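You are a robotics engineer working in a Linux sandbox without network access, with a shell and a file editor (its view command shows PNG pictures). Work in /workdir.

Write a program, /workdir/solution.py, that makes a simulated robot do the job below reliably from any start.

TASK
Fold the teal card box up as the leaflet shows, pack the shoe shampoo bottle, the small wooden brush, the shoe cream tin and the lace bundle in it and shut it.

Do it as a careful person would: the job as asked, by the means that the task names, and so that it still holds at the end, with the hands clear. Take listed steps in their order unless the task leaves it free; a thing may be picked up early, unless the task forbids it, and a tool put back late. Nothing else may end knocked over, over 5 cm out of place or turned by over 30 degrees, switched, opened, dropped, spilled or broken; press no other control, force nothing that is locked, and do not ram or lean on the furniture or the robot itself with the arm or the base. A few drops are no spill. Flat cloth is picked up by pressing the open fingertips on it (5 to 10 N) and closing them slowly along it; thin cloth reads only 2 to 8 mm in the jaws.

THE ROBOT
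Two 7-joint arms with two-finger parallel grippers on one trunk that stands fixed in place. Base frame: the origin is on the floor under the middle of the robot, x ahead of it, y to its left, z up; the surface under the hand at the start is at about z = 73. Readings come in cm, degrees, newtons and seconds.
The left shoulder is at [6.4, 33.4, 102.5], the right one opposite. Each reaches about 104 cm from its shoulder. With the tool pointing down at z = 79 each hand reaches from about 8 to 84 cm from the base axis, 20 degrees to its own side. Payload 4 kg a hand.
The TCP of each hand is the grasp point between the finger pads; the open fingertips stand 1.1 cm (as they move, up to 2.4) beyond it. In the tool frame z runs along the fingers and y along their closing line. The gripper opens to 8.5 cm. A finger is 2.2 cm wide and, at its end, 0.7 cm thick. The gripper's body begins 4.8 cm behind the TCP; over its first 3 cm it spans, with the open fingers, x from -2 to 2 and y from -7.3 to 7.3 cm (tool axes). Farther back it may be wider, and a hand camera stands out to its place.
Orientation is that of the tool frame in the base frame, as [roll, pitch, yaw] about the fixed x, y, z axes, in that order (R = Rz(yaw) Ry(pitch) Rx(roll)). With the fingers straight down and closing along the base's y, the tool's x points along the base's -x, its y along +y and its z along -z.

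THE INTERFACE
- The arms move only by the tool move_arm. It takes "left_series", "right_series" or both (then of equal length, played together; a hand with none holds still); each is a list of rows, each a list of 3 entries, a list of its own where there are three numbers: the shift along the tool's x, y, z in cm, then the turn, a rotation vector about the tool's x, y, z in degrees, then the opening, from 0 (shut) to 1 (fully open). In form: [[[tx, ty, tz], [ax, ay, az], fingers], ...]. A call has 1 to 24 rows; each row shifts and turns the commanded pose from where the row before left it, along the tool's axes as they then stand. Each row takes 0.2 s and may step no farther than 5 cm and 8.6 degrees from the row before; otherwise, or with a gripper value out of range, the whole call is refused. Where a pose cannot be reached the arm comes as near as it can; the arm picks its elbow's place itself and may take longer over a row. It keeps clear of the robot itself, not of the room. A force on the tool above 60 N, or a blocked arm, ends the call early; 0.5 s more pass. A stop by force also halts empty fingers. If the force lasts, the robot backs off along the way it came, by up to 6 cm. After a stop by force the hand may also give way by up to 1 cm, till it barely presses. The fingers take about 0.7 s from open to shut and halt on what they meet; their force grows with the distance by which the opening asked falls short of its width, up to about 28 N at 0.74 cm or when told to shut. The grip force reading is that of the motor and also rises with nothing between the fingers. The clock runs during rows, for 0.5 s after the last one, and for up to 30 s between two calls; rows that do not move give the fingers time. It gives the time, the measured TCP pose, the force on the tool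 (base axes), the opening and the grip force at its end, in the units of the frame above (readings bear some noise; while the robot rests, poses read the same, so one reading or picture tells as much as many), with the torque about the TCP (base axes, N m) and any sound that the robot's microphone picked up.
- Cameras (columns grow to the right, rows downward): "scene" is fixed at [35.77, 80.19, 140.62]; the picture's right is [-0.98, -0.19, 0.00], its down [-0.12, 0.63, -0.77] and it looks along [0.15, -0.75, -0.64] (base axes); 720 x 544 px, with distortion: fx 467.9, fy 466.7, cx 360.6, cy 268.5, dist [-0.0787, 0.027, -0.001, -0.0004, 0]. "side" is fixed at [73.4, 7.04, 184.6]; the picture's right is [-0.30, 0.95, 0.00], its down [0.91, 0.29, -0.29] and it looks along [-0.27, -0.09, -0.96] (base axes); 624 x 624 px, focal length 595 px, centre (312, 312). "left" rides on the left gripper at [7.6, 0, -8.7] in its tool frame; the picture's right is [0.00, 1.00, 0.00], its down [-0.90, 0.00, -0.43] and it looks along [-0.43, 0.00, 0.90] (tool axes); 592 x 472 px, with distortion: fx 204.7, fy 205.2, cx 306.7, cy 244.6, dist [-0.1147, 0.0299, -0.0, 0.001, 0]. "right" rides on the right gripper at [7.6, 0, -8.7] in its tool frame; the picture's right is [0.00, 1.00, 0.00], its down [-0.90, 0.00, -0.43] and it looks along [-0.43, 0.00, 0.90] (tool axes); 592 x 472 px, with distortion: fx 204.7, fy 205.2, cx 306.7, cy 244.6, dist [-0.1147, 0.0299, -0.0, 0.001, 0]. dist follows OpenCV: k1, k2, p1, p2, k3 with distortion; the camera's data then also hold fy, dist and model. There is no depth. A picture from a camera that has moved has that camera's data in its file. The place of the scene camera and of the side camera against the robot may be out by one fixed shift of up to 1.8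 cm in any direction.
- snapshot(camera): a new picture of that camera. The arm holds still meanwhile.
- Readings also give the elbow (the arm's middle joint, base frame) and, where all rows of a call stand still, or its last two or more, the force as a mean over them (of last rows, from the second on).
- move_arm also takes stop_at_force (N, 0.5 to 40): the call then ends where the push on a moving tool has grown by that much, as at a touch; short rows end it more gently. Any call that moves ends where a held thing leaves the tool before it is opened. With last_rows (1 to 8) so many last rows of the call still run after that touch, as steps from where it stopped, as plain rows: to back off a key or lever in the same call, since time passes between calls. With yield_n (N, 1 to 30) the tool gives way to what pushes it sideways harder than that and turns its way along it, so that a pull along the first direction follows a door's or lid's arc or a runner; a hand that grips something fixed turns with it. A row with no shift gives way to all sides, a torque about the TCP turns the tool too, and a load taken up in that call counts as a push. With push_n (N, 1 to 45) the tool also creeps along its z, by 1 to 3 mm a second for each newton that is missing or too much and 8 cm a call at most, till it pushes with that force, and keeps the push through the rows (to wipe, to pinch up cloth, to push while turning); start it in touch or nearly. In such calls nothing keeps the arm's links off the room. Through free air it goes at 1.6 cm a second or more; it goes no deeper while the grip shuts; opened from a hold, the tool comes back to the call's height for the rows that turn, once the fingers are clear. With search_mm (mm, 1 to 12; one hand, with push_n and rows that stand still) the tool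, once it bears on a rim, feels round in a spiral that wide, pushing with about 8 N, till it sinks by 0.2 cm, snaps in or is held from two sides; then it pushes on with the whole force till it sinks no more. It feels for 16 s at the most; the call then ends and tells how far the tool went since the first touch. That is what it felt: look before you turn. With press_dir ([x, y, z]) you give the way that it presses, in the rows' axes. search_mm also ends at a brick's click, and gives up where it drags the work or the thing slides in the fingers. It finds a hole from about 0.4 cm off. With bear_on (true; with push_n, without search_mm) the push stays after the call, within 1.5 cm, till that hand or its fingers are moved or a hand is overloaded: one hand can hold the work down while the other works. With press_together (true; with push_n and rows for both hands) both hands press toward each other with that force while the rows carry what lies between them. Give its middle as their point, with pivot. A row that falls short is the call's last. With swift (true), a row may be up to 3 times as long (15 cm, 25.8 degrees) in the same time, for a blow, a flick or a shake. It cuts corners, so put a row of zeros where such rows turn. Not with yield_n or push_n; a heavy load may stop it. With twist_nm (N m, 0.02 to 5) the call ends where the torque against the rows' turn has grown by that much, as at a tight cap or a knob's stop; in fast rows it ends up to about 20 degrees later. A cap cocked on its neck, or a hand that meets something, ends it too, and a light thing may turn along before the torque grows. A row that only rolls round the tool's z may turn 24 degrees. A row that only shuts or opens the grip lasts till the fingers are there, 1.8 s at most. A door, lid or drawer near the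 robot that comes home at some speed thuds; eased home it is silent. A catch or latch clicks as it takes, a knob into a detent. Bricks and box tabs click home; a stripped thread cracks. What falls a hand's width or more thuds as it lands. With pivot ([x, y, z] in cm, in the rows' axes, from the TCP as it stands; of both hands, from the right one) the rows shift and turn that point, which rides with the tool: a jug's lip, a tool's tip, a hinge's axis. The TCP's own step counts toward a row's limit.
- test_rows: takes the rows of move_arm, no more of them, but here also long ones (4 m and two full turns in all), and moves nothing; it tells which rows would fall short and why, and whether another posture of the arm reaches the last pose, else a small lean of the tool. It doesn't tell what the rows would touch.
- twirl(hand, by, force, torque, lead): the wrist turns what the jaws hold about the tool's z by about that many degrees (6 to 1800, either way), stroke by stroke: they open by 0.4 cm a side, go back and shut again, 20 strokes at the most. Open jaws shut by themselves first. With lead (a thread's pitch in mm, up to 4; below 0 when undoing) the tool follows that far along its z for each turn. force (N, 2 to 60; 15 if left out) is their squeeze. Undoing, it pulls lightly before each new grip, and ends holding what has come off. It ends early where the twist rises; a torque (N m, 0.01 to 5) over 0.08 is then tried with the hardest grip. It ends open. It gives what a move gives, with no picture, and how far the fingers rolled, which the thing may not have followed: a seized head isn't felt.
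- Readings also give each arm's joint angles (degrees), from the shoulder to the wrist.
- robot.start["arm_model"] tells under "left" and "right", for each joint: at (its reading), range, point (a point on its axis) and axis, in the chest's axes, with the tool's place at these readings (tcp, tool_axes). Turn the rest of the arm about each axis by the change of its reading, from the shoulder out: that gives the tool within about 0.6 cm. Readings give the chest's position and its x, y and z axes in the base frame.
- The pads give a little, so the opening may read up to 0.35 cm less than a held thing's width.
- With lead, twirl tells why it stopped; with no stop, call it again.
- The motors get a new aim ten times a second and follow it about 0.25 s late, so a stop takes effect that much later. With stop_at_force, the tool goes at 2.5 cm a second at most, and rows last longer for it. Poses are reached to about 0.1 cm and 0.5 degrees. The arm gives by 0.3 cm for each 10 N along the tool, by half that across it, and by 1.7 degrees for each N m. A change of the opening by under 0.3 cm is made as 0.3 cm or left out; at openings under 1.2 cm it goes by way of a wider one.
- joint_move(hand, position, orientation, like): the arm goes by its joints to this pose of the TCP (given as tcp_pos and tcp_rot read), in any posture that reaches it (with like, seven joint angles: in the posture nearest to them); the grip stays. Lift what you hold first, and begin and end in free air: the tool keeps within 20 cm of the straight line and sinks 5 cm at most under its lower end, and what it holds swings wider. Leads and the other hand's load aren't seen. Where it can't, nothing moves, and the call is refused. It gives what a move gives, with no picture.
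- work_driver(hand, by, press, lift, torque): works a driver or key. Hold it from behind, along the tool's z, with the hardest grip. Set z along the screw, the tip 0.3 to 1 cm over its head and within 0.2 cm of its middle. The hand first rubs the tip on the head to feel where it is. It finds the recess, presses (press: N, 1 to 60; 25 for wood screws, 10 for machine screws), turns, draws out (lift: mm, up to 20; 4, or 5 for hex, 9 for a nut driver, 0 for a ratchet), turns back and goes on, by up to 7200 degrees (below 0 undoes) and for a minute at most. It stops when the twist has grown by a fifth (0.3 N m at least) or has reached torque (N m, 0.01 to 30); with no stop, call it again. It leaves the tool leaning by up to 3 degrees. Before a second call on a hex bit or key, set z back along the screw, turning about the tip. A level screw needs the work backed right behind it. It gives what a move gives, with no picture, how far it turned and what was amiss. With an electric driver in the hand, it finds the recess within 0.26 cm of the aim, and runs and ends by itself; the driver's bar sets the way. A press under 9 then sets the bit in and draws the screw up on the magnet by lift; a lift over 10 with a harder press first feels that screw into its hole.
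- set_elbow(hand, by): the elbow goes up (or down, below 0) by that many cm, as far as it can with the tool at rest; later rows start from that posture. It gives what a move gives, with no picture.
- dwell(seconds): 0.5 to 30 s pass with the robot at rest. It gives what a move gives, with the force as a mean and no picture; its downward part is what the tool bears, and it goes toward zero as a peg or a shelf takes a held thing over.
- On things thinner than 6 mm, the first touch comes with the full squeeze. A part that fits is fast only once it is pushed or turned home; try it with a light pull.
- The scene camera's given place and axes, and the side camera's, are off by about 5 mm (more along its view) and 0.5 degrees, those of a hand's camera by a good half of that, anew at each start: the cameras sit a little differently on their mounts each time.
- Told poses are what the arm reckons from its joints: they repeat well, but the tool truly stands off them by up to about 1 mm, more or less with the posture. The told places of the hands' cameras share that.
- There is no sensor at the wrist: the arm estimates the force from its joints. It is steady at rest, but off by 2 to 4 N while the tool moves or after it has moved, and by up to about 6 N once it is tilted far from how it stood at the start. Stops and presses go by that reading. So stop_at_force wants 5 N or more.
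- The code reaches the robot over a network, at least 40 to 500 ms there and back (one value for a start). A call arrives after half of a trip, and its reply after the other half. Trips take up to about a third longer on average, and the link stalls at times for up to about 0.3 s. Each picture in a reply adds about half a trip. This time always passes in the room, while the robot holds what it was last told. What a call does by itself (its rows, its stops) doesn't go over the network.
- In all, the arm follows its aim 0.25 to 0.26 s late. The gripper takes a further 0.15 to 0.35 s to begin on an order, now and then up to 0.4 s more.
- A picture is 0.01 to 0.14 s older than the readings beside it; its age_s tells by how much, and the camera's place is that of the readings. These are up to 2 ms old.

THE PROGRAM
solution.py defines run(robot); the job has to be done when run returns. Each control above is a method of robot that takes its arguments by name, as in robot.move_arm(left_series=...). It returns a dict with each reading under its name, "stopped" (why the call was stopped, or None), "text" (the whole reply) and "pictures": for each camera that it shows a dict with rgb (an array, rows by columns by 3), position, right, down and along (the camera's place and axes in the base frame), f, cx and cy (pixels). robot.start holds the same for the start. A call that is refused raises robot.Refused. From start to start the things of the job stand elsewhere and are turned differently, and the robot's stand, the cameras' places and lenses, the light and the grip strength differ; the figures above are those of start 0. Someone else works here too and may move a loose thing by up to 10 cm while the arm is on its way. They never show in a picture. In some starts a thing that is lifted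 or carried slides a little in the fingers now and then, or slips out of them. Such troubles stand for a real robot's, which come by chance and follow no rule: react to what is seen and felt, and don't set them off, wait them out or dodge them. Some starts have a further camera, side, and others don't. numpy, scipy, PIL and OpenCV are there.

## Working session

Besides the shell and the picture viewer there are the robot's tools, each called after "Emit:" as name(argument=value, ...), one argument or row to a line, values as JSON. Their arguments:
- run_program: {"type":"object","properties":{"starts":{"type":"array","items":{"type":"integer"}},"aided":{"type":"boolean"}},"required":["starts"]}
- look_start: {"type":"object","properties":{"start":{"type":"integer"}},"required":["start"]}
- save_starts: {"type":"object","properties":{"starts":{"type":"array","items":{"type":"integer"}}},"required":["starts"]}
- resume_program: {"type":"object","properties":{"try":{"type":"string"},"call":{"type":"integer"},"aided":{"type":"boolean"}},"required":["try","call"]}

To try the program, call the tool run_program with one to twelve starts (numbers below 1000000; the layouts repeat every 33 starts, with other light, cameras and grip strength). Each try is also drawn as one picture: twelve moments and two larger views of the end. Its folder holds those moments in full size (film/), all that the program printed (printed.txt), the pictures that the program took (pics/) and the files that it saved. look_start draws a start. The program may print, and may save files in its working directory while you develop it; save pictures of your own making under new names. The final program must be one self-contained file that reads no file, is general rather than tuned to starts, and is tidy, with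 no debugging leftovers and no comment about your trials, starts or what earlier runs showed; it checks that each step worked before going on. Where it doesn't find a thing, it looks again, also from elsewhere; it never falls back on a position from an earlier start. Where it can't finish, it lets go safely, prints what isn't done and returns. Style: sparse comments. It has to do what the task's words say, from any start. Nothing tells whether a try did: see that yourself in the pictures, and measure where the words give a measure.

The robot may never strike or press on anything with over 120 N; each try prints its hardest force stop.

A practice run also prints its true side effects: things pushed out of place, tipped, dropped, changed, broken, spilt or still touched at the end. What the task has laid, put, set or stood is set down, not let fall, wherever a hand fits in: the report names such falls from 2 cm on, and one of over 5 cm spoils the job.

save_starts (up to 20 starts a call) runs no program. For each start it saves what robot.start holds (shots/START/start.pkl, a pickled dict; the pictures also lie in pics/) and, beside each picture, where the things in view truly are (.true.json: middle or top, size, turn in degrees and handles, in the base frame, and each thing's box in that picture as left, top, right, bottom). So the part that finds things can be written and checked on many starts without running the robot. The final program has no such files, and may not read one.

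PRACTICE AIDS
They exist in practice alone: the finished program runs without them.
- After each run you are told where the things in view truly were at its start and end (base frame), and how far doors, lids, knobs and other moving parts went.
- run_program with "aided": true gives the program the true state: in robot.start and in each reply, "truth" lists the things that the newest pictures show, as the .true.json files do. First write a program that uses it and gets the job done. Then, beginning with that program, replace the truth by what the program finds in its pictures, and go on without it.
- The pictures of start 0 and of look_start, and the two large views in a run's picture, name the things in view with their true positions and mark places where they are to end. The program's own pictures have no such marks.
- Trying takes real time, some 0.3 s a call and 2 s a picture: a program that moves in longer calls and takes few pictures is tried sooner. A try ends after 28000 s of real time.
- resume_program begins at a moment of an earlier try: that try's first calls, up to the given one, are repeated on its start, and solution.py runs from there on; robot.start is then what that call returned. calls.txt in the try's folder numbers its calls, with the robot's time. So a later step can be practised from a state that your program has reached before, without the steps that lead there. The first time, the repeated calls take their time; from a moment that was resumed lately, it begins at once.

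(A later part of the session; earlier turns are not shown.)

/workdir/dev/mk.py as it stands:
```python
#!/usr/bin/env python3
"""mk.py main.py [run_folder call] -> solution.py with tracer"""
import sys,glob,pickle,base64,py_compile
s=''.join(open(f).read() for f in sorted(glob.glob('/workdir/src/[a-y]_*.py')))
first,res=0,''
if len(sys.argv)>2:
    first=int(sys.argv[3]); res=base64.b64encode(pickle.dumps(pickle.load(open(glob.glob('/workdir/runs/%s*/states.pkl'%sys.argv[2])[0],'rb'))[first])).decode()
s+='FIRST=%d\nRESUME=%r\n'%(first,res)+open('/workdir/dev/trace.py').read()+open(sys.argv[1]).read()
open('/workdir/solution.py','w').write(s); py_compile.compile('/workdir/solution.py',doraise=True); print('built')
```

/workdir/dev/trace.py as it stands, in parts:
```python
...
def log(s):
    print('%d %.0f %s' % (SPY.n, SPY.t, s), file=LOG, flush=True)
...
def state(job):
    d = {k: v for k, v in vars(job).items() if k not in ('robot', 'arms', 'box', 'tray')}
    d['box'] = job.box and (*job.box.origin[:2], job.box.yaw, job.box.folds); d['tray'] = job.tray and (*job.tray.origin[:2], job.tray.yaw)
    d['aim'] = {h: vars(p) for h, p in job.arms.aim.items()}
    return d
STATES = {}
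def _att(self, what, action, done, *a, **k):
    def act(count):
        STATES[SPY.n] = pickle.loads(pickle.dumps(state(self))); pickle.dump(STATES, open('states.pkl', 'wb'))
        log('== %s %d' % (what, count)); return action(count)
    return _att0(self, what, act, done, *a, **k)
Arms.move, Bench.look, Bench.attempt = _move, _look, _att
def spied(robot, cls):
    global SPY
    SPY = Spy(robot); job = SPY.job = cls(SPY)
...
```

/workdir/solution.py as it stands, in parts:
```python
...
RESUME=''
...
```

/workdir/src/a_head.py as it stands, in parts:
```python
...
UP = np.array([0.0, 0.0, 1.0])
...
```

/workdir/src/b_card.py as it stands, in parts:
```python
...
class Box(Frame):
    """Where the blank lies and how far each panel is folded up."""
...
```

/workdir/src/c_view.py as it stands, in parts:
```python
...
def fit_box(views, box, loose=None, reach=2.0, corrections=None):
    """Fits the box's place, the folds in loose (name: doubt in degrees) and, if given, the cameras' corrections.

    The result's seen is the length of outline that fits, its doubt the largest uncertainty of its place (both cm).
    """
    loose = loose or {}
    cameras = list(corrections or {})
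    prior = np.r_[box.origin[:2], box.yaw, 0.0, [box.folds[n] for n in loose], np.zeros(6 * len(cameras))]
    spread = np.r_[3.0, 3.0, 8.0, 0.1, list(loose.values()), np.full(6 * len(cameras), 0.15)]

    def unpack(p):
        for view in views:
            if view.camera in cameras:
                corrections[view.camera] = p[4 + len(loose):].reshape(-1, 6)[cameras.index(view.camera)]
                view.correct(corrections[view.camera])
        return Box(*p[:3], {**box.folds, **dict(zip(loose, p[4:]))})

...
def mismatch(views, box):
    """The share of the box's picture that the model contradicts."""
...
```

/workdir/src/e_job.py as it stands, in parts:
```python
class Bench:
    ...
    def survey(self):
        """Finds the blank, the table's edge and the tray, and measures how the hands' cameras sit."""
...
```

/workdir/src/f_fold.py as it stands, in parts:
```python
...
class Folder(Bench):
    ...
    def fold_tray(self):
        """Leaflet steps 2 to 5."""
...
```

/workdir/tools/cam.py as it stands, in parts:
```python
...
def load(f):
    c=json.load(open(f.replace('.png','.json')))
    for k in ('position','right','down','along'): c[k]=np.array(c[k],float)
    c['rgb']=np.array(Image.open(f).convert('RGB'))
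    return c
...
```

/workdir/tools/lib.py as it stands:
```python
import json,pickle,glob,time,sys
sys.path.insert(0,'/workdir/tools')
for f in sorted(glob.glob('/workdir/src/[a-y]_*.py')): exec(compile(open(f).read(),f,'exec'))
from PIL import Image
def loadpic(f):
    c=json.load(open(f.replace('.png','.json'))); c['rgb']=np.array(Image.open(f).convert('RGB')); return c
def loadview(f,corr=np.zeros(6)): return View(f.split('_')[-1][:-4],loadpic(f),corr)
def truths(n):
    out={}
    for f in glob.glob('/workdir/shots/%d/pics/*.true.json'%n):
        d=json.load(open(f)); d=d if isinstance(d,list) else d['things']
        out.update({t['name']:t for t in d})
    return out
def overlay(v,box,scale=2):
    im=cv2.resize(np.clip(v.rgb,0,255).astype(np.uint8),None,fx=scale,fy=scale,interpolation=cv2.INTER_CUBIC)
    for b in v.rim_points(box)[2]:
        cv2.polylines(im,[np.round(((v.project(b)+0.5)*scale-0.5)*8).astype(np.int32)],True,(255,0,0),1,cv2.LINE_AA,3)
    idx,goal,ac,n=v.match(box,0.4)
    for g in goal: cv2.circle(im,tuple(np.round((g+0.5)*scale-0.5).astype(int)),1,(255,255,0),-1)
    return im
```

Emit:
run_program(
  starts=[2,15,9],
  aided=true,
)

```text
start 2: the program ran to its end; ended at 49 s after 35 calls; force stops 0; side effects: none; picture: runs/039_start2/film.png
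truly, at the start (base frame, cm): teal card box middle [66.9, 28.6, 73.1], turned 143.0 degrees; shoe shampoo bottle middle [75.7, -16.0, 74.4], turned -57.0 degrees; teal card box inside top [66.8, 28.4, 73.3], turned 143.0 degrees; small wooden brush middle [70.0, -19.5, 74.5], turned -62.0 degrees; shoe cream tin middle [64.0, -23.0, 74.4], turned -59.0 degrees; lace bundle middle [58.1, -26.6, 74.3], turned -55.0 degrees; teal card box lid middle [52.8, 9.6, 73.1], turned to 0.0 degrees (shut 90.0, open 0.0); teal card box back wall middle [59.7, 18.9, 73.1], turned to -0.0 degrees (shut 90.0, open 0.0); teal card box right lid wing middle [43.0, 16.5, 73.1], turned to 0.0 degrees (shut 90.0, open 0.0); teal card box right back ear middle [49.5, 26.9, 73.1], turned to 0.0 degrees (shut 90.0, open 0.0); teal card box lid flap middle [46.2, 0.7, 73.1], turned to 0.0 degrees (shut 90.0, open 0.0); teal card box left lid wing middle [62.2, 2.2, 73.1], turned to 0.0 degrees (shut 90.0, open 0.0); teal card box right side middle [56.5, 36.4, 73.1], turned to 0.0 degrees (shut 90.0, open 0.0); teal card box left back ear middle [70.4, 11.3, 73.1], turned to 0.0 degrees (shut 90.0, open 0.0); teal card box left side middle [77.4, 20.7, 73.1], turned to 0.0 degrees (shut 90.0, open 0.0); cream goods tray middle [67.1, -21.2, 73.6], turned -59.0 degrees
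truly, at the end (base frame, cm): teal card box middle [56.7, 27.7, 73.1], turned 178.0 degrees; shoe shampoo bottle middle [75.7, -16.0, 74.4], turned -57.0 degrees; teal card box inside top [56.6, 27.5, 73.3], turned 178.0 degrees; small wooden brush middle [70.0, -19.5, 74.5], turned -62.0 degrees; shoe cream tin middle [64.0, -23.0, 74.4], turned -59.0 degrees; lace bundle middle [58.1, -26.6, 74.3], turned -55.0 degrees; teal card box inner wall middle [57.3, 46.2, 73.2], turned to 0.0 degrees (shut 90.0, open 0.0); teal card box lid middle [55.9, 4.1, 73.1], turned to -0.0 degrees (shut 90.0, open 0.0); teal card box wall top middle [57.2, 43.0, 73.2], turned to -0.0 degrees (shut 90.0, open 0.0); teal card box front wall middle [57.1, 39.8, 73.2], turned to 0.0 degrees (shut 90.0, open 0.0); teal card box lid flap middle [55.5, -7.0, 73.2], turned to 0.0 degrees (shut 90.0, open 0.0); teal card box left lid wing middle [67.8, 3.3, 73.2], turned to 0.0 degrees (shut 90.0, open 0.0); teal card box right lid wing middle [43.9, 4.1, 73.2], turned to 0.0 degrees (shut 90.0, open 0.0); teal card box right front ear middle [44.0, 39.9, 73.2], turned to 0.0 degrees (shut 90.0, open 0.0); teal card box back wall middle [56.2, 15.6, 73.1], turned to 0.0 degrees (shut 90.0, open 0.0); teal card box left front ear middle [70.1, 39.0, 73.2], turned to 0.0 degrees (shut 90.0, open 0.0)
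truly, parts that move: teal card box lid turns from 90 (shut) to 0 (open) degrees: 0 at the start, 0 to 0 on the way, -0 at the end; teal card box back wall turns from 90 (shut) to 0 (open) degrees: -0 at the start, -0 to -0 on the way, 0 at the end; teal card box right lid wing turns from 90 (shut) to 0 (open) degrees: 0 at the start, 0 to 0 on the way, 0 at the end; teal card box right back ear turns from 90 (shut) to 0 (open) degrees: 0 at the start, 0 to 0 on the way, 0 at the end; teal card box lid flap turns from 90 (shut) to 0 (open) degrees: 0 at the start, 0 to 0 on the way, 0 at the end; teal card box left lid wing turns from 90 (shut) to 0 (open) degrees: 0 at the start, 0 to 0 on the way, 0 at the end; teal card box right side turns from 90 (shut) to 0 (open) degrees: 0 at the start, 0 to 0 on the way, 0 at the end; teal card box left back ear turns from 90 (shut) to 0 (open) degrees: 0 at the start, 0 to 0 on the way, 0 at the end
edge 44.8 tray 67 -21 32 {'left': [0.07, 0.01, -0.82, -0.02, -0.21, -0.16], 'right': [0.23, 0.25, -0.04, 0.18, -0.19, 0.09]}
end 35 48.9

start 15: the program ran to its end; ended at 30 s after 17 calls; force stops 0; side effects: none; picture: runs/039_start15/film.png
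truly, at the start (base frame, cm): teal card box middle [43.3, 23.4, 73.1], turned 178.0 degrees; shoe shampoo bottle middle [57.2, -34.4, 74.4], turned -123.0 degrees; teal card box inside top [43.3, 23.2, 73.3], turned 178.0 degrees; small wooden brush middle [51.7, -30.7, 74.5], turned -128.0 degrees; shoe cream tin middle [45.9, -26.8, 74.4], turned -125.0 degrees; lace bundle middle [40.2, -22.9, 74.3], turned -121.0 degrees; cream goods tray middle [48.9, -28.8, 73.6], turned -125.0 degrees; teal card box back wall middle [42.8, 11.3, 73.1], turned to -0.0 degrees (shut 90.0, open 0.0); teal card box lid flap middle [41.9, -11.3, 73.1], turned to 0.0 degrees (shut 90.0, open 0.0); teal card box lid middle [42.4, -0.2, 73.1], turned to 0.0 degrees (shut 90.0, open 0.0); teal card box left back ear middle [55.9, 11.1, 73.1], turned to 0.0 degrees (shut 90.0, open 0.0); teal card box right back ear middle [29.8, 12.1, 73.1], turned to 0.0 degrees (shut 90.0, open 0.0); teal card box left lid wing middle [54.3, -1.1, 73.1], turned to 0.0 degrees (shut 90.0, open 0.0); teal card box left side middle [56.4, 22.8, 73.1], turned to 0.0 degrees (shut 90.0, open 0.0); teal card box right lid wing middle [30.4, -0.1, 73.1], turned to 0.0 degrees (shut 90.0, open 0.0); teal card box right side middle [30.3, 23.9, 73.1], turned to -0.0 degrees (shut 90.0, open 0.0)
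truly, at the end (base frame, cm): teal card box middle [39.9, 26.4, 73.2], turned -179.0 degrees; shoe shampoo bottle middle [57.2, -34.4, 74.4], turned -123.0 degrees; teal card box inside top [39.9, 26.2, 73.3], turned -179.0 degrees; small wooden brush middle [51.7, -30.7, 74.5], turned -128.0 degrees; shoe cream tin middle [45.9, -26.8, 74.4], turned -125.0 degrees; lace bundle middle [40.2, -22.9, 74.3], turned -121.0 degrees; teal card box inner wall middle [39.7, 44.9, 73.2], turned to 0.0 degrees (shut 90.0, open 0.0); teal card box lid middle [40.2, 2.8, 73.1], turned to 0.0 degrees (shut 90.0, open 0.0); teal card box wall top middle [39.8, 41.7, 73.2], turned to -0.0 degrees (shut 90.0, open 0.0); teal card box front wall middle [39.8, 38.5, 73.2], turned to 0.0 degrees (shut 90.0, open 0.0); teal card box lid flap middle [40.3, -8.3, 73.2], turned to 0.0 degrees (shut 90.0, open 0.0); teal card box right lid wing middle [28.2, 2.3, 73.2], turned to 0.0 degrees (shut 90.0, open 0.0); teal card box left lid wing middle [52.2, 2.6, 73.2], turned to 0.0 degrees (shut 90.0, open 0.0); teal card box back wall middle [40.1, 14.3, 73.2], turned to -0.0 degrees (shut 90.0, open 0.0); teal card box left front ear middle [52.8, 38.3, 73.2], turned to 0.0 degrees (shut 90.0, open 0.0); teal card box right front ear middle [26.7, 38.0, 73.2], turned to 0.0 degrees (shut 90.0, open 0.0)
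truly, parts that move: teal card box back wall turns from 90 (shut) to 0 (open) degrees: -0 at the start, -0 to -0 on the way, -0 at the end; teal card box lid flap turns from 90 (shut) to 0 (open) degrees: 0 at the start, 0 to 0 on the way, 0 at the end; teal card box lid turns from 90 (shut) to 0 (open) degrees: 0 at the start, 0 to 0 on the way, 0 at the end; teal card box left back ear turns from 90 (shut) to 0 (open) degrees: 0 at the start, 0 to 0 on the way, 0 at the end; teal card box right back ear turns from 90 (shut) to 0 (open) degrees: 0 at the start, 0 to 0 on the way, 0 at the end; teal card box left lid wing turns from 90 (shut) to 0 (open) degrees: 0 at the start, 0 to 0 on the way, 0 at the end; teal card box left side turns from 90 (shut) to 0 (open) degrees: 0 at the start, 0 to 0 on the way, 0 at the end; teal card box right lid wing turns from 90 (shut) to 0 (open) degrees: 0 at the start, 0 to 0 on the way, 0 at the end
edge 29.4 tray 49 -29 144 {'left': [0.07, 0.24, 0.16, 0.2, 0.06, -0.11], 'right': [0.09, 0.33, 0.22, 0.3, 0.02, 0.13]}
end 17 29.1

start 9: the program ran to its end; ended at 55 s after 35 calls; force stops 0; side effects: none; picture: runs/039_start9/film.png
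truly, at the start (base frame, cm): teal card box middle [60.5, 29.4, 73.1], turned 32.0 degrees; shoe shampoo bottle middle [69.5, -38.1, 74.4], turned -152.0 degrees; teal card box inside top [60.4, 29.6, 73.3], turned 32.0 degrees; small wooden brush middle [66.6, -32.2, 74.5], turned -157.0 degrees; shoe cream tin middle [63.5, -25.9, 74.4], turned -154.0 degrees; lace bundle middle [60.5, -19.7, 74.3], turned -150.0 degrees; cream goods tray middle [65.1, -29.2, 73.6], turned -154.0 degrees; teal card box left side middle [49.4, 22.6, 73.1], turned to 0.0 degrees (shut 90.0, open 0.0); teal card box left front ear middle [55.6, 12.6, 73.1], turned to -0.0 degrees (shut 90.0, open 0.0); teal card box left back ear middle [43.2, 32.6, 73.1], turned to 0.0 degrees (shut 90.0, open 0.0); teal card box front wall middle [66.8, 19.2, 73.1], turned to -0.0 degrees (shut 90.0, open 0.0); teal card box wall top middle [68.5, 16.4, 73.1], turned to 0.0 degrees (shut 90.0, open 0.0); teal card box back wall middle [54.1, 39.7, 73.1], turned to -0.0 degrees (shut 90.0, open 0.0); teal card box inner wall middle [70.2, 13.7, 73.1], turned to 0.0 degrees (shut 90.0, open 0.0); teal card box left lid wing middle [37.7, 43.5, 73.1], turned to 0.0 degrees (shut 90.0, open 0.0)
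truly, at the end (base frame, cm): teal card box middle [51.1, 16.2, 73.2], turned 0.0 degrees; shoe shampoo bottle middle [69.5, -38.1, 74.4], turned -152.0 degrees; teal card box inside top [51.1, 16.3, 73.3], turned 0.0 degrees; small wooden brush middle [66.6, -32.2, 74.5], turned -157.0 degrees; shoe cream tin middle [63.5, -25.9, 74.4], turned -154.0 degrees; lace bundle middle [60.5, -19.7, 74.3], turned -150.0 degrees; teal card box inner wall middle [51.2, -2.3, 73.1], turned to 0.0 degrees (shut 90.0, open 0.0); teal card box wall top middle [51.2, 0.8, 73.2], turned to -0.0 degrees (shut 90.0, open 0.0); teal card box lid middle [50.9, 39.8, 73.1], turned to 0.0 degrees (shut 90.0, open 0.0); teal card box front wall middle [51.2, 4.1, 73.2], turned to -0.0 degrees (shut 90.0, open 0.0); teal card box lid flap middle [50.8, 50.9, 73.2], turned to 0.0 degrees (shut 90.0, open 0.0); teal card box right lid wing middle [62.8, 40.2, 73.2], turned to 0.1 degrees (shut 90.0, open 0.0); teal card box left lid wing middle [38.9, 40.0, 73.2], turned to 0.0 degrees (shut 90.0, open 0.0); teal card box left front ear middle [38.1, 4.3, 73.2], turned to 0.0 degrees (shut 90.0, open 0.0); teal card box back wall middle [51.0, 28.2, 73.2], turned to 0.0 degrees (shut 90.0, open 0.0); teal card box right front ear middle [64.2, 4.5, 73.2], turned to 0.0 degrees (shut 90.0, open 0.0)
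truly, parts that move: teal card box left side turns from 90 (shut) to 0 (open) degrees: 0 at the start, 0 to 0 on the way, 0 at the end; teal card box left front ear turns from 90 (shut) to 0 (open) degrees: -0 at the start, -0 to -0 on the way, 0 at the end; teal card box left back ear turns from 90 (shut) to 0 (open) degrees: 0 at the start, 0 to 0 on the way, 0 at the end; teal card box front wall turns from 90 (shut) to 0 (open) degrees: -0 at the start, -0 to -0 on the way, -0 at the end; teal card box wall top turns from 90 (shut) to 0 (open) degrees: 0 at the start, 0 to 0 on the way, -0 at the end; teal card box back wall turns from 90 (shut) to 0 (open) degrees: -0 at the start, -0 to -0 on the way, 0 at the end; teal card box inner wall turns from 90 (shut) to 0 (open) degrees: 0 at the start, 0 to 0 on the way, 0 at the end; teal card box left lid wing turns from 90 (shut) to 0 (open) degrees: 0 at the start, 0 to 0 on the way, 0 at the end
edge 39.8 tray 65 -29 116 {'left': [0.24, 0.26, -0.49, -0.03, 0.02, -0.23], 'right': [0.17, 0.37, -0.89, 0.17, 0.27, -0.1]}
end 35 53.9
```

```bash
cd /workdir; ls -d runs/03[9]* runs/04*; for d in runs/039* runs/04*; do echo $d; ls $d; grep -E 'LOOK|==|!' $d/trace.txt | cut -c1-170 | head -24; done
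```

```text
runs/039_start15
runs/039_start2
runs/039_start9
runs/039_start15
calls.txt
film
film.png
looks.pkl
pics
printed.txt
solution.py
states.pkl
trace.txt
8 16 == lay the blank straight 0
11 21 LOOK drag:775 l seen 99 sh 0.44 wr 0.006 db 0.02 err 0.07 0.04 -0.5 cpu0.1
17 29 LOOK drag:789 l seen 113 sh 0.51 wr 0.007 db 0.02 err 0.03 0.06 -0.5 cpu0.1
runs/039_start2
calls.txt
film
film.png
looks.pkl
pics
printed.txt
solution.py
states.pkl
trace.txt
8 15 == lay the blank straight 0
11 20 LOOK drag:775 l seen 157 sh 0.63 wr 0.005 db 0.02 err -0.02 -0.12 -0.0 cpu0.1
17 29 LOOK drag:789 l seen 150 sh 0.63 wr 0.003 db 0.02 err 0.01 -0.13 0.1 cpu0.1
17 29 == lay the blank straight 1
20 31 LOOK drag:775 l seen 154 sh 0.59 wr 0.003 db 0.01 err 0.01 -0.14 -0.0 cpu0.1
26 40 LOOK drag:789 l seen 132 sh 0.64 wr 0.005 db 0.02 err -0.04 -0.05 0.2 cpu0.1
26 40 == lay the blank straight 2
29 42 LOOK drag:775 l seen 140 sh 0.59 wr 0.003 db 0.02 err 0.01 -0.07 0.1 cpu0.1
35 49 LOOK drag:789 l seen 145 sh 0.63 wr 0.003 db 0.02 err -0.03 -0.09 -0.0 cpu0.1
runs/039_start9
calls.txt
film
film.png
looks.pkl
pics
printed.txt
solution.py
states.pkl
trace.txt
8 16 == lay the blank straight 0
11 21 LOOK drag:775 l seen 149 sh 0.60 wr 0.005 db 0.02 err -0.10 -0.20 -0.3 cpu0.1
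17 31 LOOK drag:789 l seen 151 sh 0.54 wr 0.005 db 0.02 err -0.11 -0.20 -0.4 cpu0.1
17 31 == lay the blank straight 1
20 34 LOOK drag:775 l seen 151 sh 0.62 wr 0.005 db 0.02 err -0.15 -0.20 -0.4 cpu0.1
26 44 LOOK drag:789 l seen 122 sh 0.52 wr 0.005 db 0.02 err -0.01 -0.08 -0.2 cpu0.1
26 44 == lay the blank straight 2
29 46 LOOK drag:775 l seen 106 sh 0.48 wr 0.005 db 0.02 err -0.00 -0.11 -0.2 cpu0.1
35 54 LOOK drag:789 l seen 119 sh 0.54 wr 0.005 db 0.02 err -0.10 -0.15 0.2 cpu0.1
runs/04*ls: cannot access 'runs/04*': No such file or directory
ls: cannot access 'runs/04*': No such file or directory
grep: runs/04*/trace.txt: No such file or directory
```

```bash
cd /workdir; sed -i 's/np.full(6 \* len(cameras), 0.15)\]/np.tile([0.25, 0.25, 0.5, 0.25, 0.25, 0.25], len(cameras))]/' src/c_view.py
python3 - <<'E'
s=open('/workdir/dev/trace.py').read()
s=s.replace("        log('== %s %d' % (what, count)); return action(count)","""        log('== %s %d' % (what, count))
        if count and 'straight' not in what:
            FAILS.append(what)
            if len(FAILS) > MAXFAIL: raise Enough(what)
        return action(count)""").replace("STATES = {}","STATES = {}; FAILS = []; MAXFAIL = 3\nclass Enough(Exception): pass")
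s+='''def finish(job):
    STATES[SPY.n] = state(job); pickle.dump(STATES, open('states.pkl', 'wb')); print('end', SPY.n, SPY.t, FAILS)
'''
open('/workdir/dev/trace.py','w').write(s)
E
cat > dev/m2.py <<'E'
def run(robot):
    job = spied(robot, Folder)
    try:
        if not RESUME: job.survey()
        job.fold_tray()
    except (Trouble, Enough) as e:
        print('GAVE UP', e)
    finish(job)
E
python3 dev/mk.py dev/m2.py
```

```text
built
```

Emit:
run_program(
  starts=[2,15,9],
  aided=true,
)

```text
start 2: the program ran to its end; ended at 167 s after 106 calls; force stops 0; side effects: none; picture: runs/040_start2/film.png
truly, at the start (base frame, cm): teal card box middle [66.9, 28.6, 73.1], turned 143.0 degrees; shoe shampoo bottle middle [75.7, -16.0, 74.4], turned -57.0 degrees; teal card box inside top [66.8, 28.4, 73.3], turned 143.0 degrees; small wooden brush middle [70.0, -19.5, 74.5], turned -62.0 degrees; shoe cream tin middle [64.0, -23.0, 74.4], turned -59.0 degrees; lace bundle middle [58.1, -26.6, 74.3], turned -55.0 degrees; teal card box lid middle [52.8, 9.6, 73.1], turned to 0.0 degrees (shut 90.0, open 0.0); teal card box back wall middle [59.7, 18.9, 73.1], turned to -0.0 degrees (shut 90.0, open 0.0); teal card box right lid wing middle [43.0, 16.5, 73.1], turned to 0.0 degrees (shut 90.0, open 0.0); teal card box right back ear middle [49.5, 26.9, 73.1], turned to 0.0 degrees (shut 90.0, open 0.0); teal card box lid flap middle [46.2, 0.7, 73.1], turned to 0.0 degrees (shut 90.0, open 0.0); teal card box left lid wing middle [62.2, 2.2, 73.1], turned to 0.0 degrees (shut 90.0, open 0.0); teal card box right side middle [56.5, 36.4, 73.1], turned to 0.0 degrees (shut 90.0, open 0.0); teal card box left back ear middle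 [70.4, 11.3, 73.1], turned to 0.0 degrees (shut 90.0, open 0.0); teal card box left side middle [77.4, 20.7, 73.1], turned to 0.0 degrees (shut 90.0, open 0.0); cream goods tray middle [67.1, -21.2, 73.6], turned -59.0 degrees
truly, at the end (base frame, cm): teal card box middle [57.3, 28.7, 73.2], turned 179.0 degrees; shoe shampoo bottle middle [75.7, -16.0, 74.4], turned -57.0 degrees; teal card box inside top [57.3, 28.5, 73.3], turned 179.0 degrees; small wooden brush middle [70.0, -19.5, 74.5], turned -62.0 degrees; shoe cream tin middle [64.0, -23.0, 74.4], turned -59.0 degrees; lace bundle middle [58.1, -26.6, 74.3], turned -55.0 degrees; teal card box back wall middle [57.1, 16.6, 73.1], turned to -0.0 degrees (shut 90.0, open 0.0); teal card box right back ear middle [44.1, 17.2, 73.2], turned to 0.1 degrees (shut 90.0, open 0.0); teal card box left back ear middle [70.2, 16.6, 73.2], turned to 0.0 degrees (shut 90.0, open 0.0); teal card box lid middle [56.9, 5.1, 73.1], turned to 0.0 degrees (shut 90.0, open 0.0); teal card box right side middle [44.3, 28.9, 73.2], turned to 0.0 degrees (shut 90.0, open 0.0); teal card box left side middle [70.4, 28.4, 73.2], turned to 0.0 degrees (shut 90.0, open 0.0); teal card box right lid wing middle [44.9, 4.9, 73.2], turned to 0.0 degrees (shut 90.0, open 0.0); teal card box left lid wing middle [68.8, 4.4, 73.2], turned to 0.0 degrees (shut 90.0, open 0.0); teal card box front wall middle [57.6, 40.7, 73.2], turned to 0.0 degrees (shut 90.0, open 0.0); teal card box lid flap middle [56.6, -6.0, 73.2], turned to 0.0 degrees (shut 90.0, open 0.0)
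truly, parts that move: teal card box lid turns from 90 (shut) to 0 (open) degrees: 0 at the start, 0 to 0 on the way, 0 at the end; teal card box back wall turns from 90 (shut) to 0 (open) degrees: -0 at the start, -0 to -0 on the way, -0 at the end; teal card box right lid wing turns from 90 (shut) to 0 (open) degrees: 0 at the start, 0 to 0 on the way, 0 at the end; teal card box right back ear turns from 90 (shut) to 0 (open) degrees: 0 at the start, 0 to 0.1 on the way, 0.1 at the end; teal card box lid flap turns from 90 (shut) to 0 (open) degrees: 0 at the start, 0 to 0 on the way, 0 at the end; teal card box left lid wing turns from 90 (shut) to 0 (open) degrees: 0 at the start, 0 to 0 on the way, 0 at the end; teal card box right side turns from 90 (shut) to 0 (open) degrees: 0 at the start, 0 to 0 on the way, 0 at the end; teal card box left back ear turns from 90 (shut) to 0 (open) degrees: 0 at the start, 0 to 0 on the way, 0 at the end
fold a side up: lost sight of the box
fold a side up: the card is not between the fingers
fold a side up: lost sight of the box
fold a side up: the card is not between the fingers
GAVE UP fold a side up
end 106 166.5 ['fold a side up', 'fold a side up', 'fold a side up', 'fold a side up']

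start 15: the program ran to its end; ended at 117 s after 58 calls; force stops 0; side effects: none; picture: runs/040_start15/film.png
truly, at the start (base frame, cm): teal card box middle [43.3, 23.4, 73.1], turned 178.0 degrees; shoe shampoo bottle middle [57.2, -34.4, 74.4], turned -123.0 degrees; teal card box inside top [43.3, 23.2, 73.3], turned 178.0 degrees; small wooden brush middle [51.7, -30.7, 74.5], turned -128.0 degrees; shoe cream tin middle [45.9, -26.8, 74.4], turned -125.0 degrees; lace bundle middle [40.2, -22.9, 74.3], turned -121.0 degrees; cream goods tray middle [48.9, -28.8, 73.6], turned -125.0 degrees; teal card box back wall middle [42.8, 11.3, 73.1], turned to -0.0 degrees (shut 90.0, open 0.0); teal card box lid flap middle [41.9, -11.3, 73.1], turned to 0.0 degrees (shut 90.0, open 0.0); teal card box lid middle [42.4, -0.2, 73.1], turned to 0.0 degrees (shut 90.0, open 0.0); teal card box left back ear middle [55.9, 11.1, 73.1], turned to 0.0 degrees (shut 90.0, open 0.0); teal card box right back ear middle [29.8, 12.1, 73.1], turned to 0.0 degrees (shut 90.0, open 0.0); teal card box left lid wing middle [54.3, -1.1, 73.1], turned to 0.0 degrees (shut 90.0, open 0.0); teal card box left side middle [56.4, 22.8, 73.1], turned to 0.0 degrees (shut 90.0, open 0.0); teal card box right lid wing middle [30.4, -0.1, 73.1], turned to 0.0 degrees (shut 90.0, open 0.0); teal card box right side middle [30.3, 23.9, 73.1], turned to -0.0 degrees (shut 90.0, open 0.0)
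truly, at the end (base frame, cm): teal card box middle [40.0, 26.5, 73.2], turned -179.0 degrees; shoe shampoo bottle middle [57.2, -34.4, 74.4], turned -123.0 degrees; teal card box inside top [40.0, 26.3, 73.3], turned -179.0 degrees; small wooden brush middle [51.7, -30.7, 74.5], turned -128.0 degrees; shoe cream tin middle [45.9, -26.8, 74.4], turned -125.0 degrees; lace bundle middle [40.2, -22.9, 74.3], turned -121.0 degrees; teal card box back wall middle [40.1, 14.4, 73.2], turned to -0.0 degrees (shut 90.0, open 0.0); teal card box left back ear middle [53.1, 14.9, 73.2], turned to 0.0 degrees (shut 90.0, open 0.0); teal card box right back ear middle [27.0, 14.5, 73.2], turned to 0.0 degrees (shut 90.0, open 0.0); teal card box lid middle [40.2, 2.8, 73.1], turned to 0.0 degrees (shut 90.0, open 0.0); teal card box left side middle [53.0, 26.6, 73.2], turned to 0.0 degrees (shut 90.0, open 0.0); teal card box right side middle [26.9, 26.3, 73.2], turned to 0.0 degrees (shut 90.0, open 0.0); teal card box lid flap middle [40.4, -8.3, 73.2], turned to 0.0 degrees (shut 90.0, open 0.0); cream goods tray middle [48.9, -28.8, 73.6], turned -125.0 degrees; teal card box left lid wing middle [52.2, 2.6, 73.2], turned to 0.0 degrees (shut 90.0, open 0.0); teal card box right lid wing middle [28.3, 2.3, 73.2], turned to 0.0 degrees (shut 90.0, open 0.0)
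truly, parts that move: teal card box back wall turns from 90 (shut) to 0 (open) degrees: -0 at the start, -0 to -0 on the way, -0 at the end; teal card box lid flap turns from 90 (shut) to 0 (open) degrees: 0 at the start, 0 to 0 on the way, 0 at the end; teal card box lid turns from 90 (shut) to 0 (open) degrees: 0 at the start, 0 to 0 on the way, 0 at the end; teal card box left back ear turns from 90 (shut) to 0 (open) degrees: 0 at the start, 0 to 0 on the way, 0 at the end; teal card box right back ear turns from 90 (shut) to 0 (open) degrees: 0 at the start, 0 to 0 on the way, 0 at the end; teal card box left lid wing turns from 90 (shut) to 0 (open) degrees: 0 at the start, 0 to 0 on the way, 0 at the end; teal card box left side turns from 90 (shut) to 0 (open) degrees: 0 at the start, 0 to 0 on the way, 0 at the end; teal card box right lid wing turns from 90 (shut) to 0 (open) degrees: 0 at the start, 0 to 0 on the way, 0 at the end
fold a side up: right hand out of reach, approached as far as the arm can: row 8 (row 8: the arm would meet the other arm; short by 1.0 cm and 2.0 degrees)
fold a side up: right hand out of reach, approached as far as the arm can: row 14 (row 14: the arm would meet the other arm; short by 0.7 cm and 1.0 degrees)
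fold a side up: right hand out of reach, approached as far as the arm can: row 14 (row 14: the arm would meet the other arm; short by 0.7 cm and 1.0 degrees)
fold a side up: lost sight of the box
GAVE UP fold a side up
end 58 116.1 ['fold a side up', 'fold a side up', 'fold a side up', 'fold a side up']

start 9: the program ran to its end; ended at 513 s after 260 calls; force stops 0; side effects: none; picture: runs/040_start9/film.png
truly, at the start (base frame, cm): teal card box middle [60.5, 29.4, 73.1], turned 32.0 degrees; shoe shampoo bottle middle [69.5, -38.1, 74.4], turned -152.0 degrees; teal card box inside top [60.4, 29.6, 73.3], turned 32.0 degrees; small wooden brush middle [66.6, -32.2, 74.5], turned -157.0 degrees; shoe cream tin middle [63.5, -25.9, 74.4], turned -154.0 degrees; lace bundle middle [60.5, -19.7, 74.3], turned -150.0 degrees; cream goods tray middle [65.1, -29.2, 73.6], turned -154.0 degrees; teal card box left side middle [49.4, 22.6, 73.1], turned to 0.0 degrees (shut 90.0, open 0.0); teal card box left front ear middle [55.6, 12.6, 73.1], turned to -0.0 degrees (shut 90.0, open 0.0); teal card box left back ear middle [43.2, 32.6, 73.1], turned to 0.0 degrees (shut 90.0, open 0.0); teal card box front wall middle [66.8, 19.2, 73.1], turned to -0.0 degrees (shut 90.0, open 0.0); teal card box wall top middle [68.5, 16.4, 73.1], turned to 0.0 degrees (shut 90.0, open 0.0); teal card box back wall middle [54.1, 39.7, 73.1], turned to -0.0 degrees (shut 90.0, open 0.0); teal card box inner wall middle [70.2, 13.7, 73.1], turned to 0.0 degrees (shut 90.0, open 0.0); teal card box left lid wing middle [37.7, 43.5, 73.1], turned to 0.0 degrees (shut 90.0, open 0.0)
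truly, at the end (base frame, cm): teal card box middle [51.4, 4.1, 73.2], turned 0.0 degrees; shoe shampoo bottle middle [69.5, -38.1, 74.4], turned -152.0 degrees; teal card box inside top [51.4, 4.3, 73.3], turned 0.0 degrees; small wooden brush middle [66.6, -32.2, 74.5], turned -157.0 degrees; shoe cream tin middle [63.5, -25.9, 74.4], turned -154.0 degrees; lace bundle middle [60.5, -19.7, 74.3], turned -150.0 degrees; teal card box wall top middle [51.4, -4.7, 79.0], turned to 78.4 degrees (shut 90.0, open 0.0); teal card box inner wall middle [51.4, -4.3, 76.2], turned to 100.8 degrees (shut 90.0, open 0.0); teal card box front wall middle [51.4, -5.0, 76.1], turned to 89.6 degrees (shut 90.0, open 0.0); teal card box right front ear middle [58.7, -4.7, 76.1], turned to 89.6 degrees (shut 90.0, open 0.0); teal card box left front ear middle [44.1, -4.7, 76.1], turned to 89.6 degrees (shut 90.0, open 0.0); teal card box right side middle [61.6, 4.1, 76.1], turned to 88.8 degrees (shut 90.0, open 0.0); teal card box left side middle [41.2, 4.1, 76.1], turned to 88.8 degrees (shut 90.0, open 0.0); teal card box right back ear middle [58.7, 13.2, 76.1], turned to 84.6 degrees (shut 90.0, open 0.0); teal card box left back ear middle [44.1, 13.2, 76.1], turned to 84.6 degrees (shut 90.0, open 0.0); teal card box back wall middle [51.4, 16.2, 73.2], turned to -0.0 degrees (shut 90.0, open 0.0)
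truly, parts that move: teal card box left side turns from 90 (shut) to 0 (open) degrees: 0 at the start, 0 to 145.8 on the way, 88.8 at the end; teal card box left front ear turns from 90 (shut) to 0 (open) degrees: -0 at the start, -26.2 to 149.7 on the way, 89.6 at the end; teal card box left back ear turns from 90 (shut) to 0 (open) degrees: 0 at the start, -26.2 to 150.1 on the way, 84.6 at the end; teal card box front wall turns from 90 (shut) to 0 (open) degrees: -0 at the start, -1 to 90.5 on the way, 89.6 at the end; teal card box wall top turns from 90 (shut) to 0 (open) degrees: 0 at the start, -0.5 to 80.9 on the way, 78.4 at the end; teal card box back wall turns from 90 (shut) to 0 (open) degrees: -0 at the start, -1.4 to 0.2 on the way, -0 at the end; teal card box inner wall turns from 90 (shut) to 0 (open) degrees: 0 at the start, 0 to 122.7 on the way, 100.8 at the end; teal card box left lid wing turns from 90 (shut) to 0 (open) degrees: 0 at the start, 0 to 0 on the way, 0 at the end
lock the front wall: the tabs did not click home
end 260 512.9 ['fold a side up', 'lock the front wall']
```

```bash
cd /workdir; for d in runs/040*; do echo $d; grep -E 'FAILED|==|!' $d/trace.txt | cut -c1-170 | head -40; done
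```

```text
runs/040_start15
8 16 == lay the blank straight 0
17 29 == fold a side up 0
20 35   ! right hand out of reach, approached as far as the arm can: row 8 (row 8: the arm would meet the other arm; short by 1.0 cm and 2.0 degrees)
27 48 == fold a side up 1
30 56   ! right hand out of reach, approached as far as the arm can: row 14 (row 14: the arm would meet the other arm; short by 0.7 cm and 1.0 degrees)
37 70 == fold a side up 2
40 79   ! right hand out of reach, approached as far as the arm can: row 14 (row 14: the arm would meet the other arm; short by 0.7 cm and 1.0 degrees)
47 92 == fold a side up 3
51 103 LOOK FAILED fold_up:895 
58 116 == fold a side up 4
runs/040_start2
8 15 == lay the blank straight 0
17 29 == lay the blank straight 1
26 40 == lay the blank straight 2
35 49 == fold a side up 0
43 60 LOOK FAILED stand:832 
50 74 == fold a side up 1
70 107 == fold a side up 2
79 119 LOOK FAILED stand:836 
86 133 == fold a side up 3
106 166 == fold a side up 4
runs/040_start9
8 16 == lay the blank straight 0
17 31 == lay the blank straight 1
26 44 == lay the blank straight 2
35 54 == fold a side up 0
65 110 == fold a side up 0
94 162 == fold a side up 1
115 209 == fold an ear in 0
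130 240 == fold an ear in 0
141 267 == fold an ear in 0
155 296 == fold an ear in 0
166 323 == lock the front wall 0
197 383   ! stopped in row 4 (right hand): the held thing left the tool; the commanded pose is now the measured one
219 432 == lock the front wall 1
244 482   ! heard: click, click
251 496 == move the box beside the tray 0
```

```bash
cd /workdir; sed -n '/== fold a side up 0/,/== fold a side up 2/p' runs/040_start2/trace.txt | cut -c1-150; cat > tools/showlook.py <<'E'
exec(open('/workdir/tools/lib.py').read())
def getlook(run,n):
    d=glob.glob('/workdir/runs/%s*'%run)[0]
    L=[l for l in pickle.load(open(d+'/looks.pkl','rb')) if l['n']+len(l['hands'])==n][0]
    vs=[loadview('%s/pics/%03d_%s.png'%(d,L['n']+1+i,h),L['cor'].get(h,np.zeros(6))) for i,h in enumerate(L['hands'])]
    return L,vs,Box(*L['box'])
if __name__=='__main__' and len(sys.argv)>1:
    ims=[]
    for a in sys.argv[1:]:
        run,n=a.split(':'); L,vs,b=getlook(run,int(n))
        loose={k:3.0 for k,v in b.folds.items() if v}; loose.update({k:15.0 for k in L['k'].get('unsure') or ()})
        f=fit_box(vs,b,loose); print(a,'seen %.0f share %.2f wrong %.3f doubt %.2f'%(f.seen,f.share,mismatch(vs,f),f.doubt),(f.origin-b.origin).round(1),{k:round(v) for k,v in f.folds.items() if v})
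        ims+=[overlay(v,f,1) for v in vs]
    while len(ims)%3 and len(ims)>3: ims.append(ims[0]*0)
    Image.fromarray(np.vstack([np.hstack(ims[i:i+3]) for i in range(0,len(ims),3)])).save('/workdir/view/s.png')
E
python3 tools/showlook.py 040_start2:43 040_start2:79 040_start15:51
```

```text
35 49 == fold a side up 0
36 53 fold_up:897 l(17.2 -1.2 10.04|1 -0 -2|w0.0) r(2.7 15.0 14.73|1 -1 -0|w0.0)
37 55 fold_up:898 l(17.3 -1.2 10.05|1 0 -2|w0.0) r(-0.0 1.1 11.65|1 -1 0|w0.0)
38 55 LOOK fold_up:898 l seen 66 sh 0.46 wr 0.004 db 0.03 err 0.08 -0.05 -0.1 cpu0.0
39 56 hold:673 r(-0.1 1.1 1.95|1 -3 -1|w0.0)
40 58 hold:676 r(-0.2 1.0 0.88|2 2 11|w0.0)
41 59 hold:676 r(-0.2 0.9 0.87|4 5 19|w0.0)
42 60 hold:676 r(-0.3 0.8 0.85|5 5 24|w0.0)
43 60 LOOK FAILED stand:832 
44 62 withdraw:639 l(17.4 -1.3 10.12|1 0 -2|w0.0)
45 64 withdraw:639 l(17.4 -1.4 15.92|1 -0 0|w0.0)
46 65 withdraw:639 r(-0.4 0.9 0.93|0 -3 2|w0.0)
47 67 withdraw:639 r(-0.4 0.9 15.98|0 -1 -1|w0.0)
48 71 inspect:647 r(9.4 48.0 21.97|0 -2 -1|w0.0)
49 74 inspect:649 l(-0.1 8.9 19.93|0 0 -1|w8.5)
50 74 LOOK inspect:651 l seen 97 sh 0.68 wr 0.003 db 0.04 err -0.06 0.09 -0.2 RS+50 cpu0.1
50 74 == fold a side up 1
51 77 fold_up:897 l(17.2 -1.2 10.04|1 0 0|w0.0) r(2.7 15.2 14.68|1 -1 0|w0.0)
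52 79 fold_up:898 l(17.2 -1.2 10.04|1 -0 0|w0.0) r(-0.1 1.0 11.57|1 -1 -2|w0.0)
53 79 LOOK fold_up:898 l seen 46 sh 0.35 wr 0.078 db 0.08 err -0.00 -0.09 0.2 RS+50 cpu0.1
54 81 hold:673 r(-0.0 1.1 1.89|1 -1 -1|w0.0)
55 82 hold:676 r(-0.2 0.9 0.88|4 1 11|w0.0) [56.6 28.0 73.1 y179 t0]
56 83 hold:676 r(-0.3 0.8 0.86|7 5 20|w0.0)
57 84 hold:676 r(-0.3 0.8 0.86|8 7 25|w0.0)
58 86 stand:835 l(13.8 -1.1 9.35|2 -0 0|w6.5)
59 86 LOOK stand:836 l seen 47 sh 0.32 wr 0.084 db 0.04 err 0.00 -0.01 0.1 RS+50 cpu0.1
60 87 stand:838 l(13.8 -1.1 3.24|1 2 1|w6.5)
61 88 stand:839 l(13.9 -1.1 0.50|-0 0 0|w6.5)
62 92 stand:840 l(9.4 -1.1 3.35|-1 0 -0|w6.5)
63 93 stand:842 l(10.4 -1.1 3.61|1 1 2|w0.0)
64 95 withdraw:639 l(10.5 -1.2 3.65|1 2 1|w0.0)
65 97 withdraw:639 l(10.4 -1.3 15.96|1 1 0|w0.0)
66 99 withdraw:639 r(-0.3 1.1 0.92|1 -2 1|w0.0)
67 101 withdraw:639 r(-0.3 1.0 15.96|-0 -2 -0|w0.0)
68 104 inspect:647 r(9.8 48.3 22.04|-0 -2 -1|w0.0)
69 107 inspect:649 l(-0.1 8.8 20.00|3 0 0|w8.5)
70 107 LOOK inspect:651 l seen 98 sh 0.70 wr 0.004 db 0.04 err -0.05 0.13 -0.1 RS+51 cpu0.1
70 107 == fold a side up 2Traceback (most recent call last):
  File "/workdir/tools/showlook.py", line 10, in <module>
    run,n=a.split(':'); L,vs,b=getlook(run,int(n))
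                               ~~~~~~~^^^^^^^^^^^^
  File "/workdir/tools/showlook.py", line 5, in getlook
    vs=[loadview('%s/pics/%03d_%s.png'%(d,L['n']+1+i,h),L['cor'].get(h,np.zeros(6))) for i,h in enumerate(L['hands'])]
        ~~~~~~~~^^^^^^^^^^^^^^^^^^^^^^^^^^^^^^^^^^^^^^^^^^^^^^^^^^^^^^^^^^^^^^^^^^^^
  File "<string>", line 7, in loadview
  File "<string>", line 6, in loadpic
FileNotFoundError: [Errno 2] No such file or directory: '/workdir/runs/040_start2/pics/043_left.json'
```

View /workdir/view/s.png

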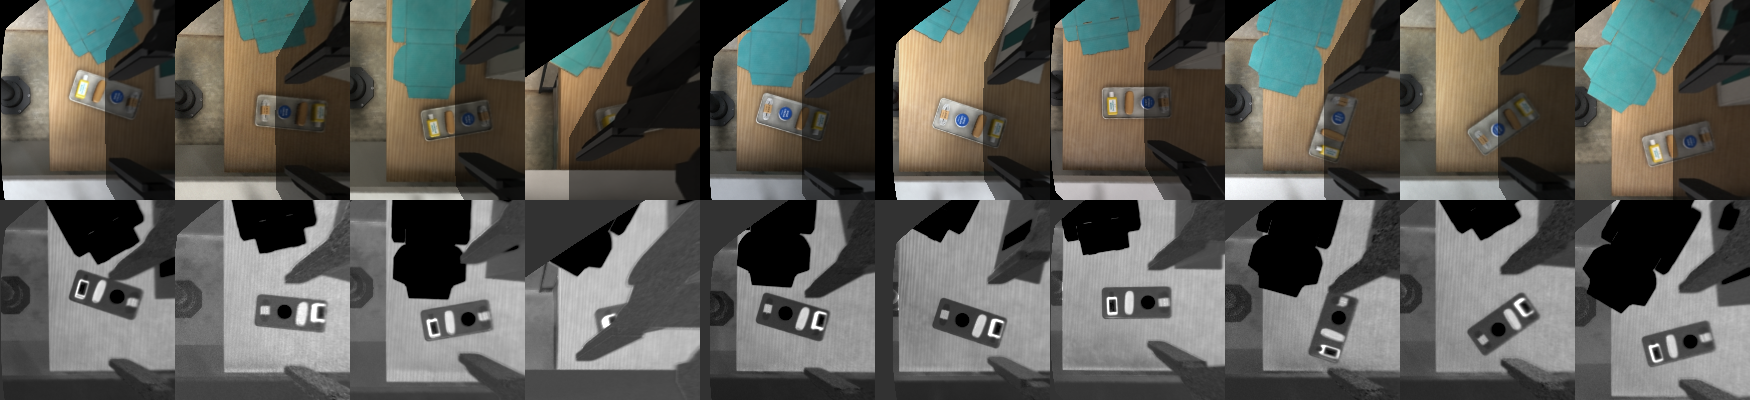

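```bash
cd /workdir; ls runs/040_start2/pics | grep png | head -24 | tr '\n' ' '; sed -n 36,45p runs/040_start2/calls.txt | cut -c1-100
python3 - <<'E'
s=open('/workdir/tools/showlook.py').read()
s=s.replace("    vs=[loadview('%s/pics/%03d_%s.png'%(d,L['n']+1+i,h),L['cor'].get(h,np.zeros(6))) for i,h in enumerate(L['hands'])]\n    return L,vs,Box(*L['box'])",
"    return L,lookviews(d,L),Box(*L['box'])")
s=s.replace("def getlook","""def lookviews(d,L):
    calls=[l.split() for l in open(d+'/calls.txt') if l[:1].isdigit() or l[:1]==' ']
    fs=sorted(f for f in glob.glob(d+'/pics/*.png') if '/000_' not in f)
    k=sum('snapshot' in ' '.join(c) for c in calls if c[0].rstrip(':.').isdigit() and int(c[0].rstrip(':.'))>L['n'])
    return [loadview(f,L['cor'].get(h,np.zeros(6))) for f,h in zip(fs[len(fs)-k:],L['hands'])]
def getlook""")
open('/workdir/tools/showlook.py','w').write(s)
E
python3 tools/showlook.py 040_start2:43 040_start2:79 040_start15:51
```

```text
000_left.png 000_right.png 000_scene.png 000_side.png 004_left.png 005_right.png 009_left.png 010_right.png 013_left.png 014_right.png 020_left.png 021_right.png 023_left.png 024_right.png 031_left.png 032_right.png 034_left.png 035_right.png 041_left.png 042_right.png 046_left.png 052_left.png 061_left.png 065_left.png 36 52.8 s move_arm
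37 54.9 s move_arm
38 55.0 s snapshot
39 56.5 s move_arm
40 57.9 s move_arm
41 59.0 s move_arm
42 60.0 s move_arm
43 60.1 s snapshot
44 61.9 s move_arm
45 63.8 s move_arm
040_start2:43 seen 41 share 0.29 wrong 0.004 doubt 0.05 [0.2 0.3 0. ] {}
040_start2:79 seen 44 share 0.30 wrong 0.087 doubt 0.04 [0.2 0.3 0. ] {('side', 1): 51}
040_start15:51 seen 40 share 0.31 wrong 0.104 doubt 0.07 [-0.2 -0.6  0. ] {('side', 1): 54}
```

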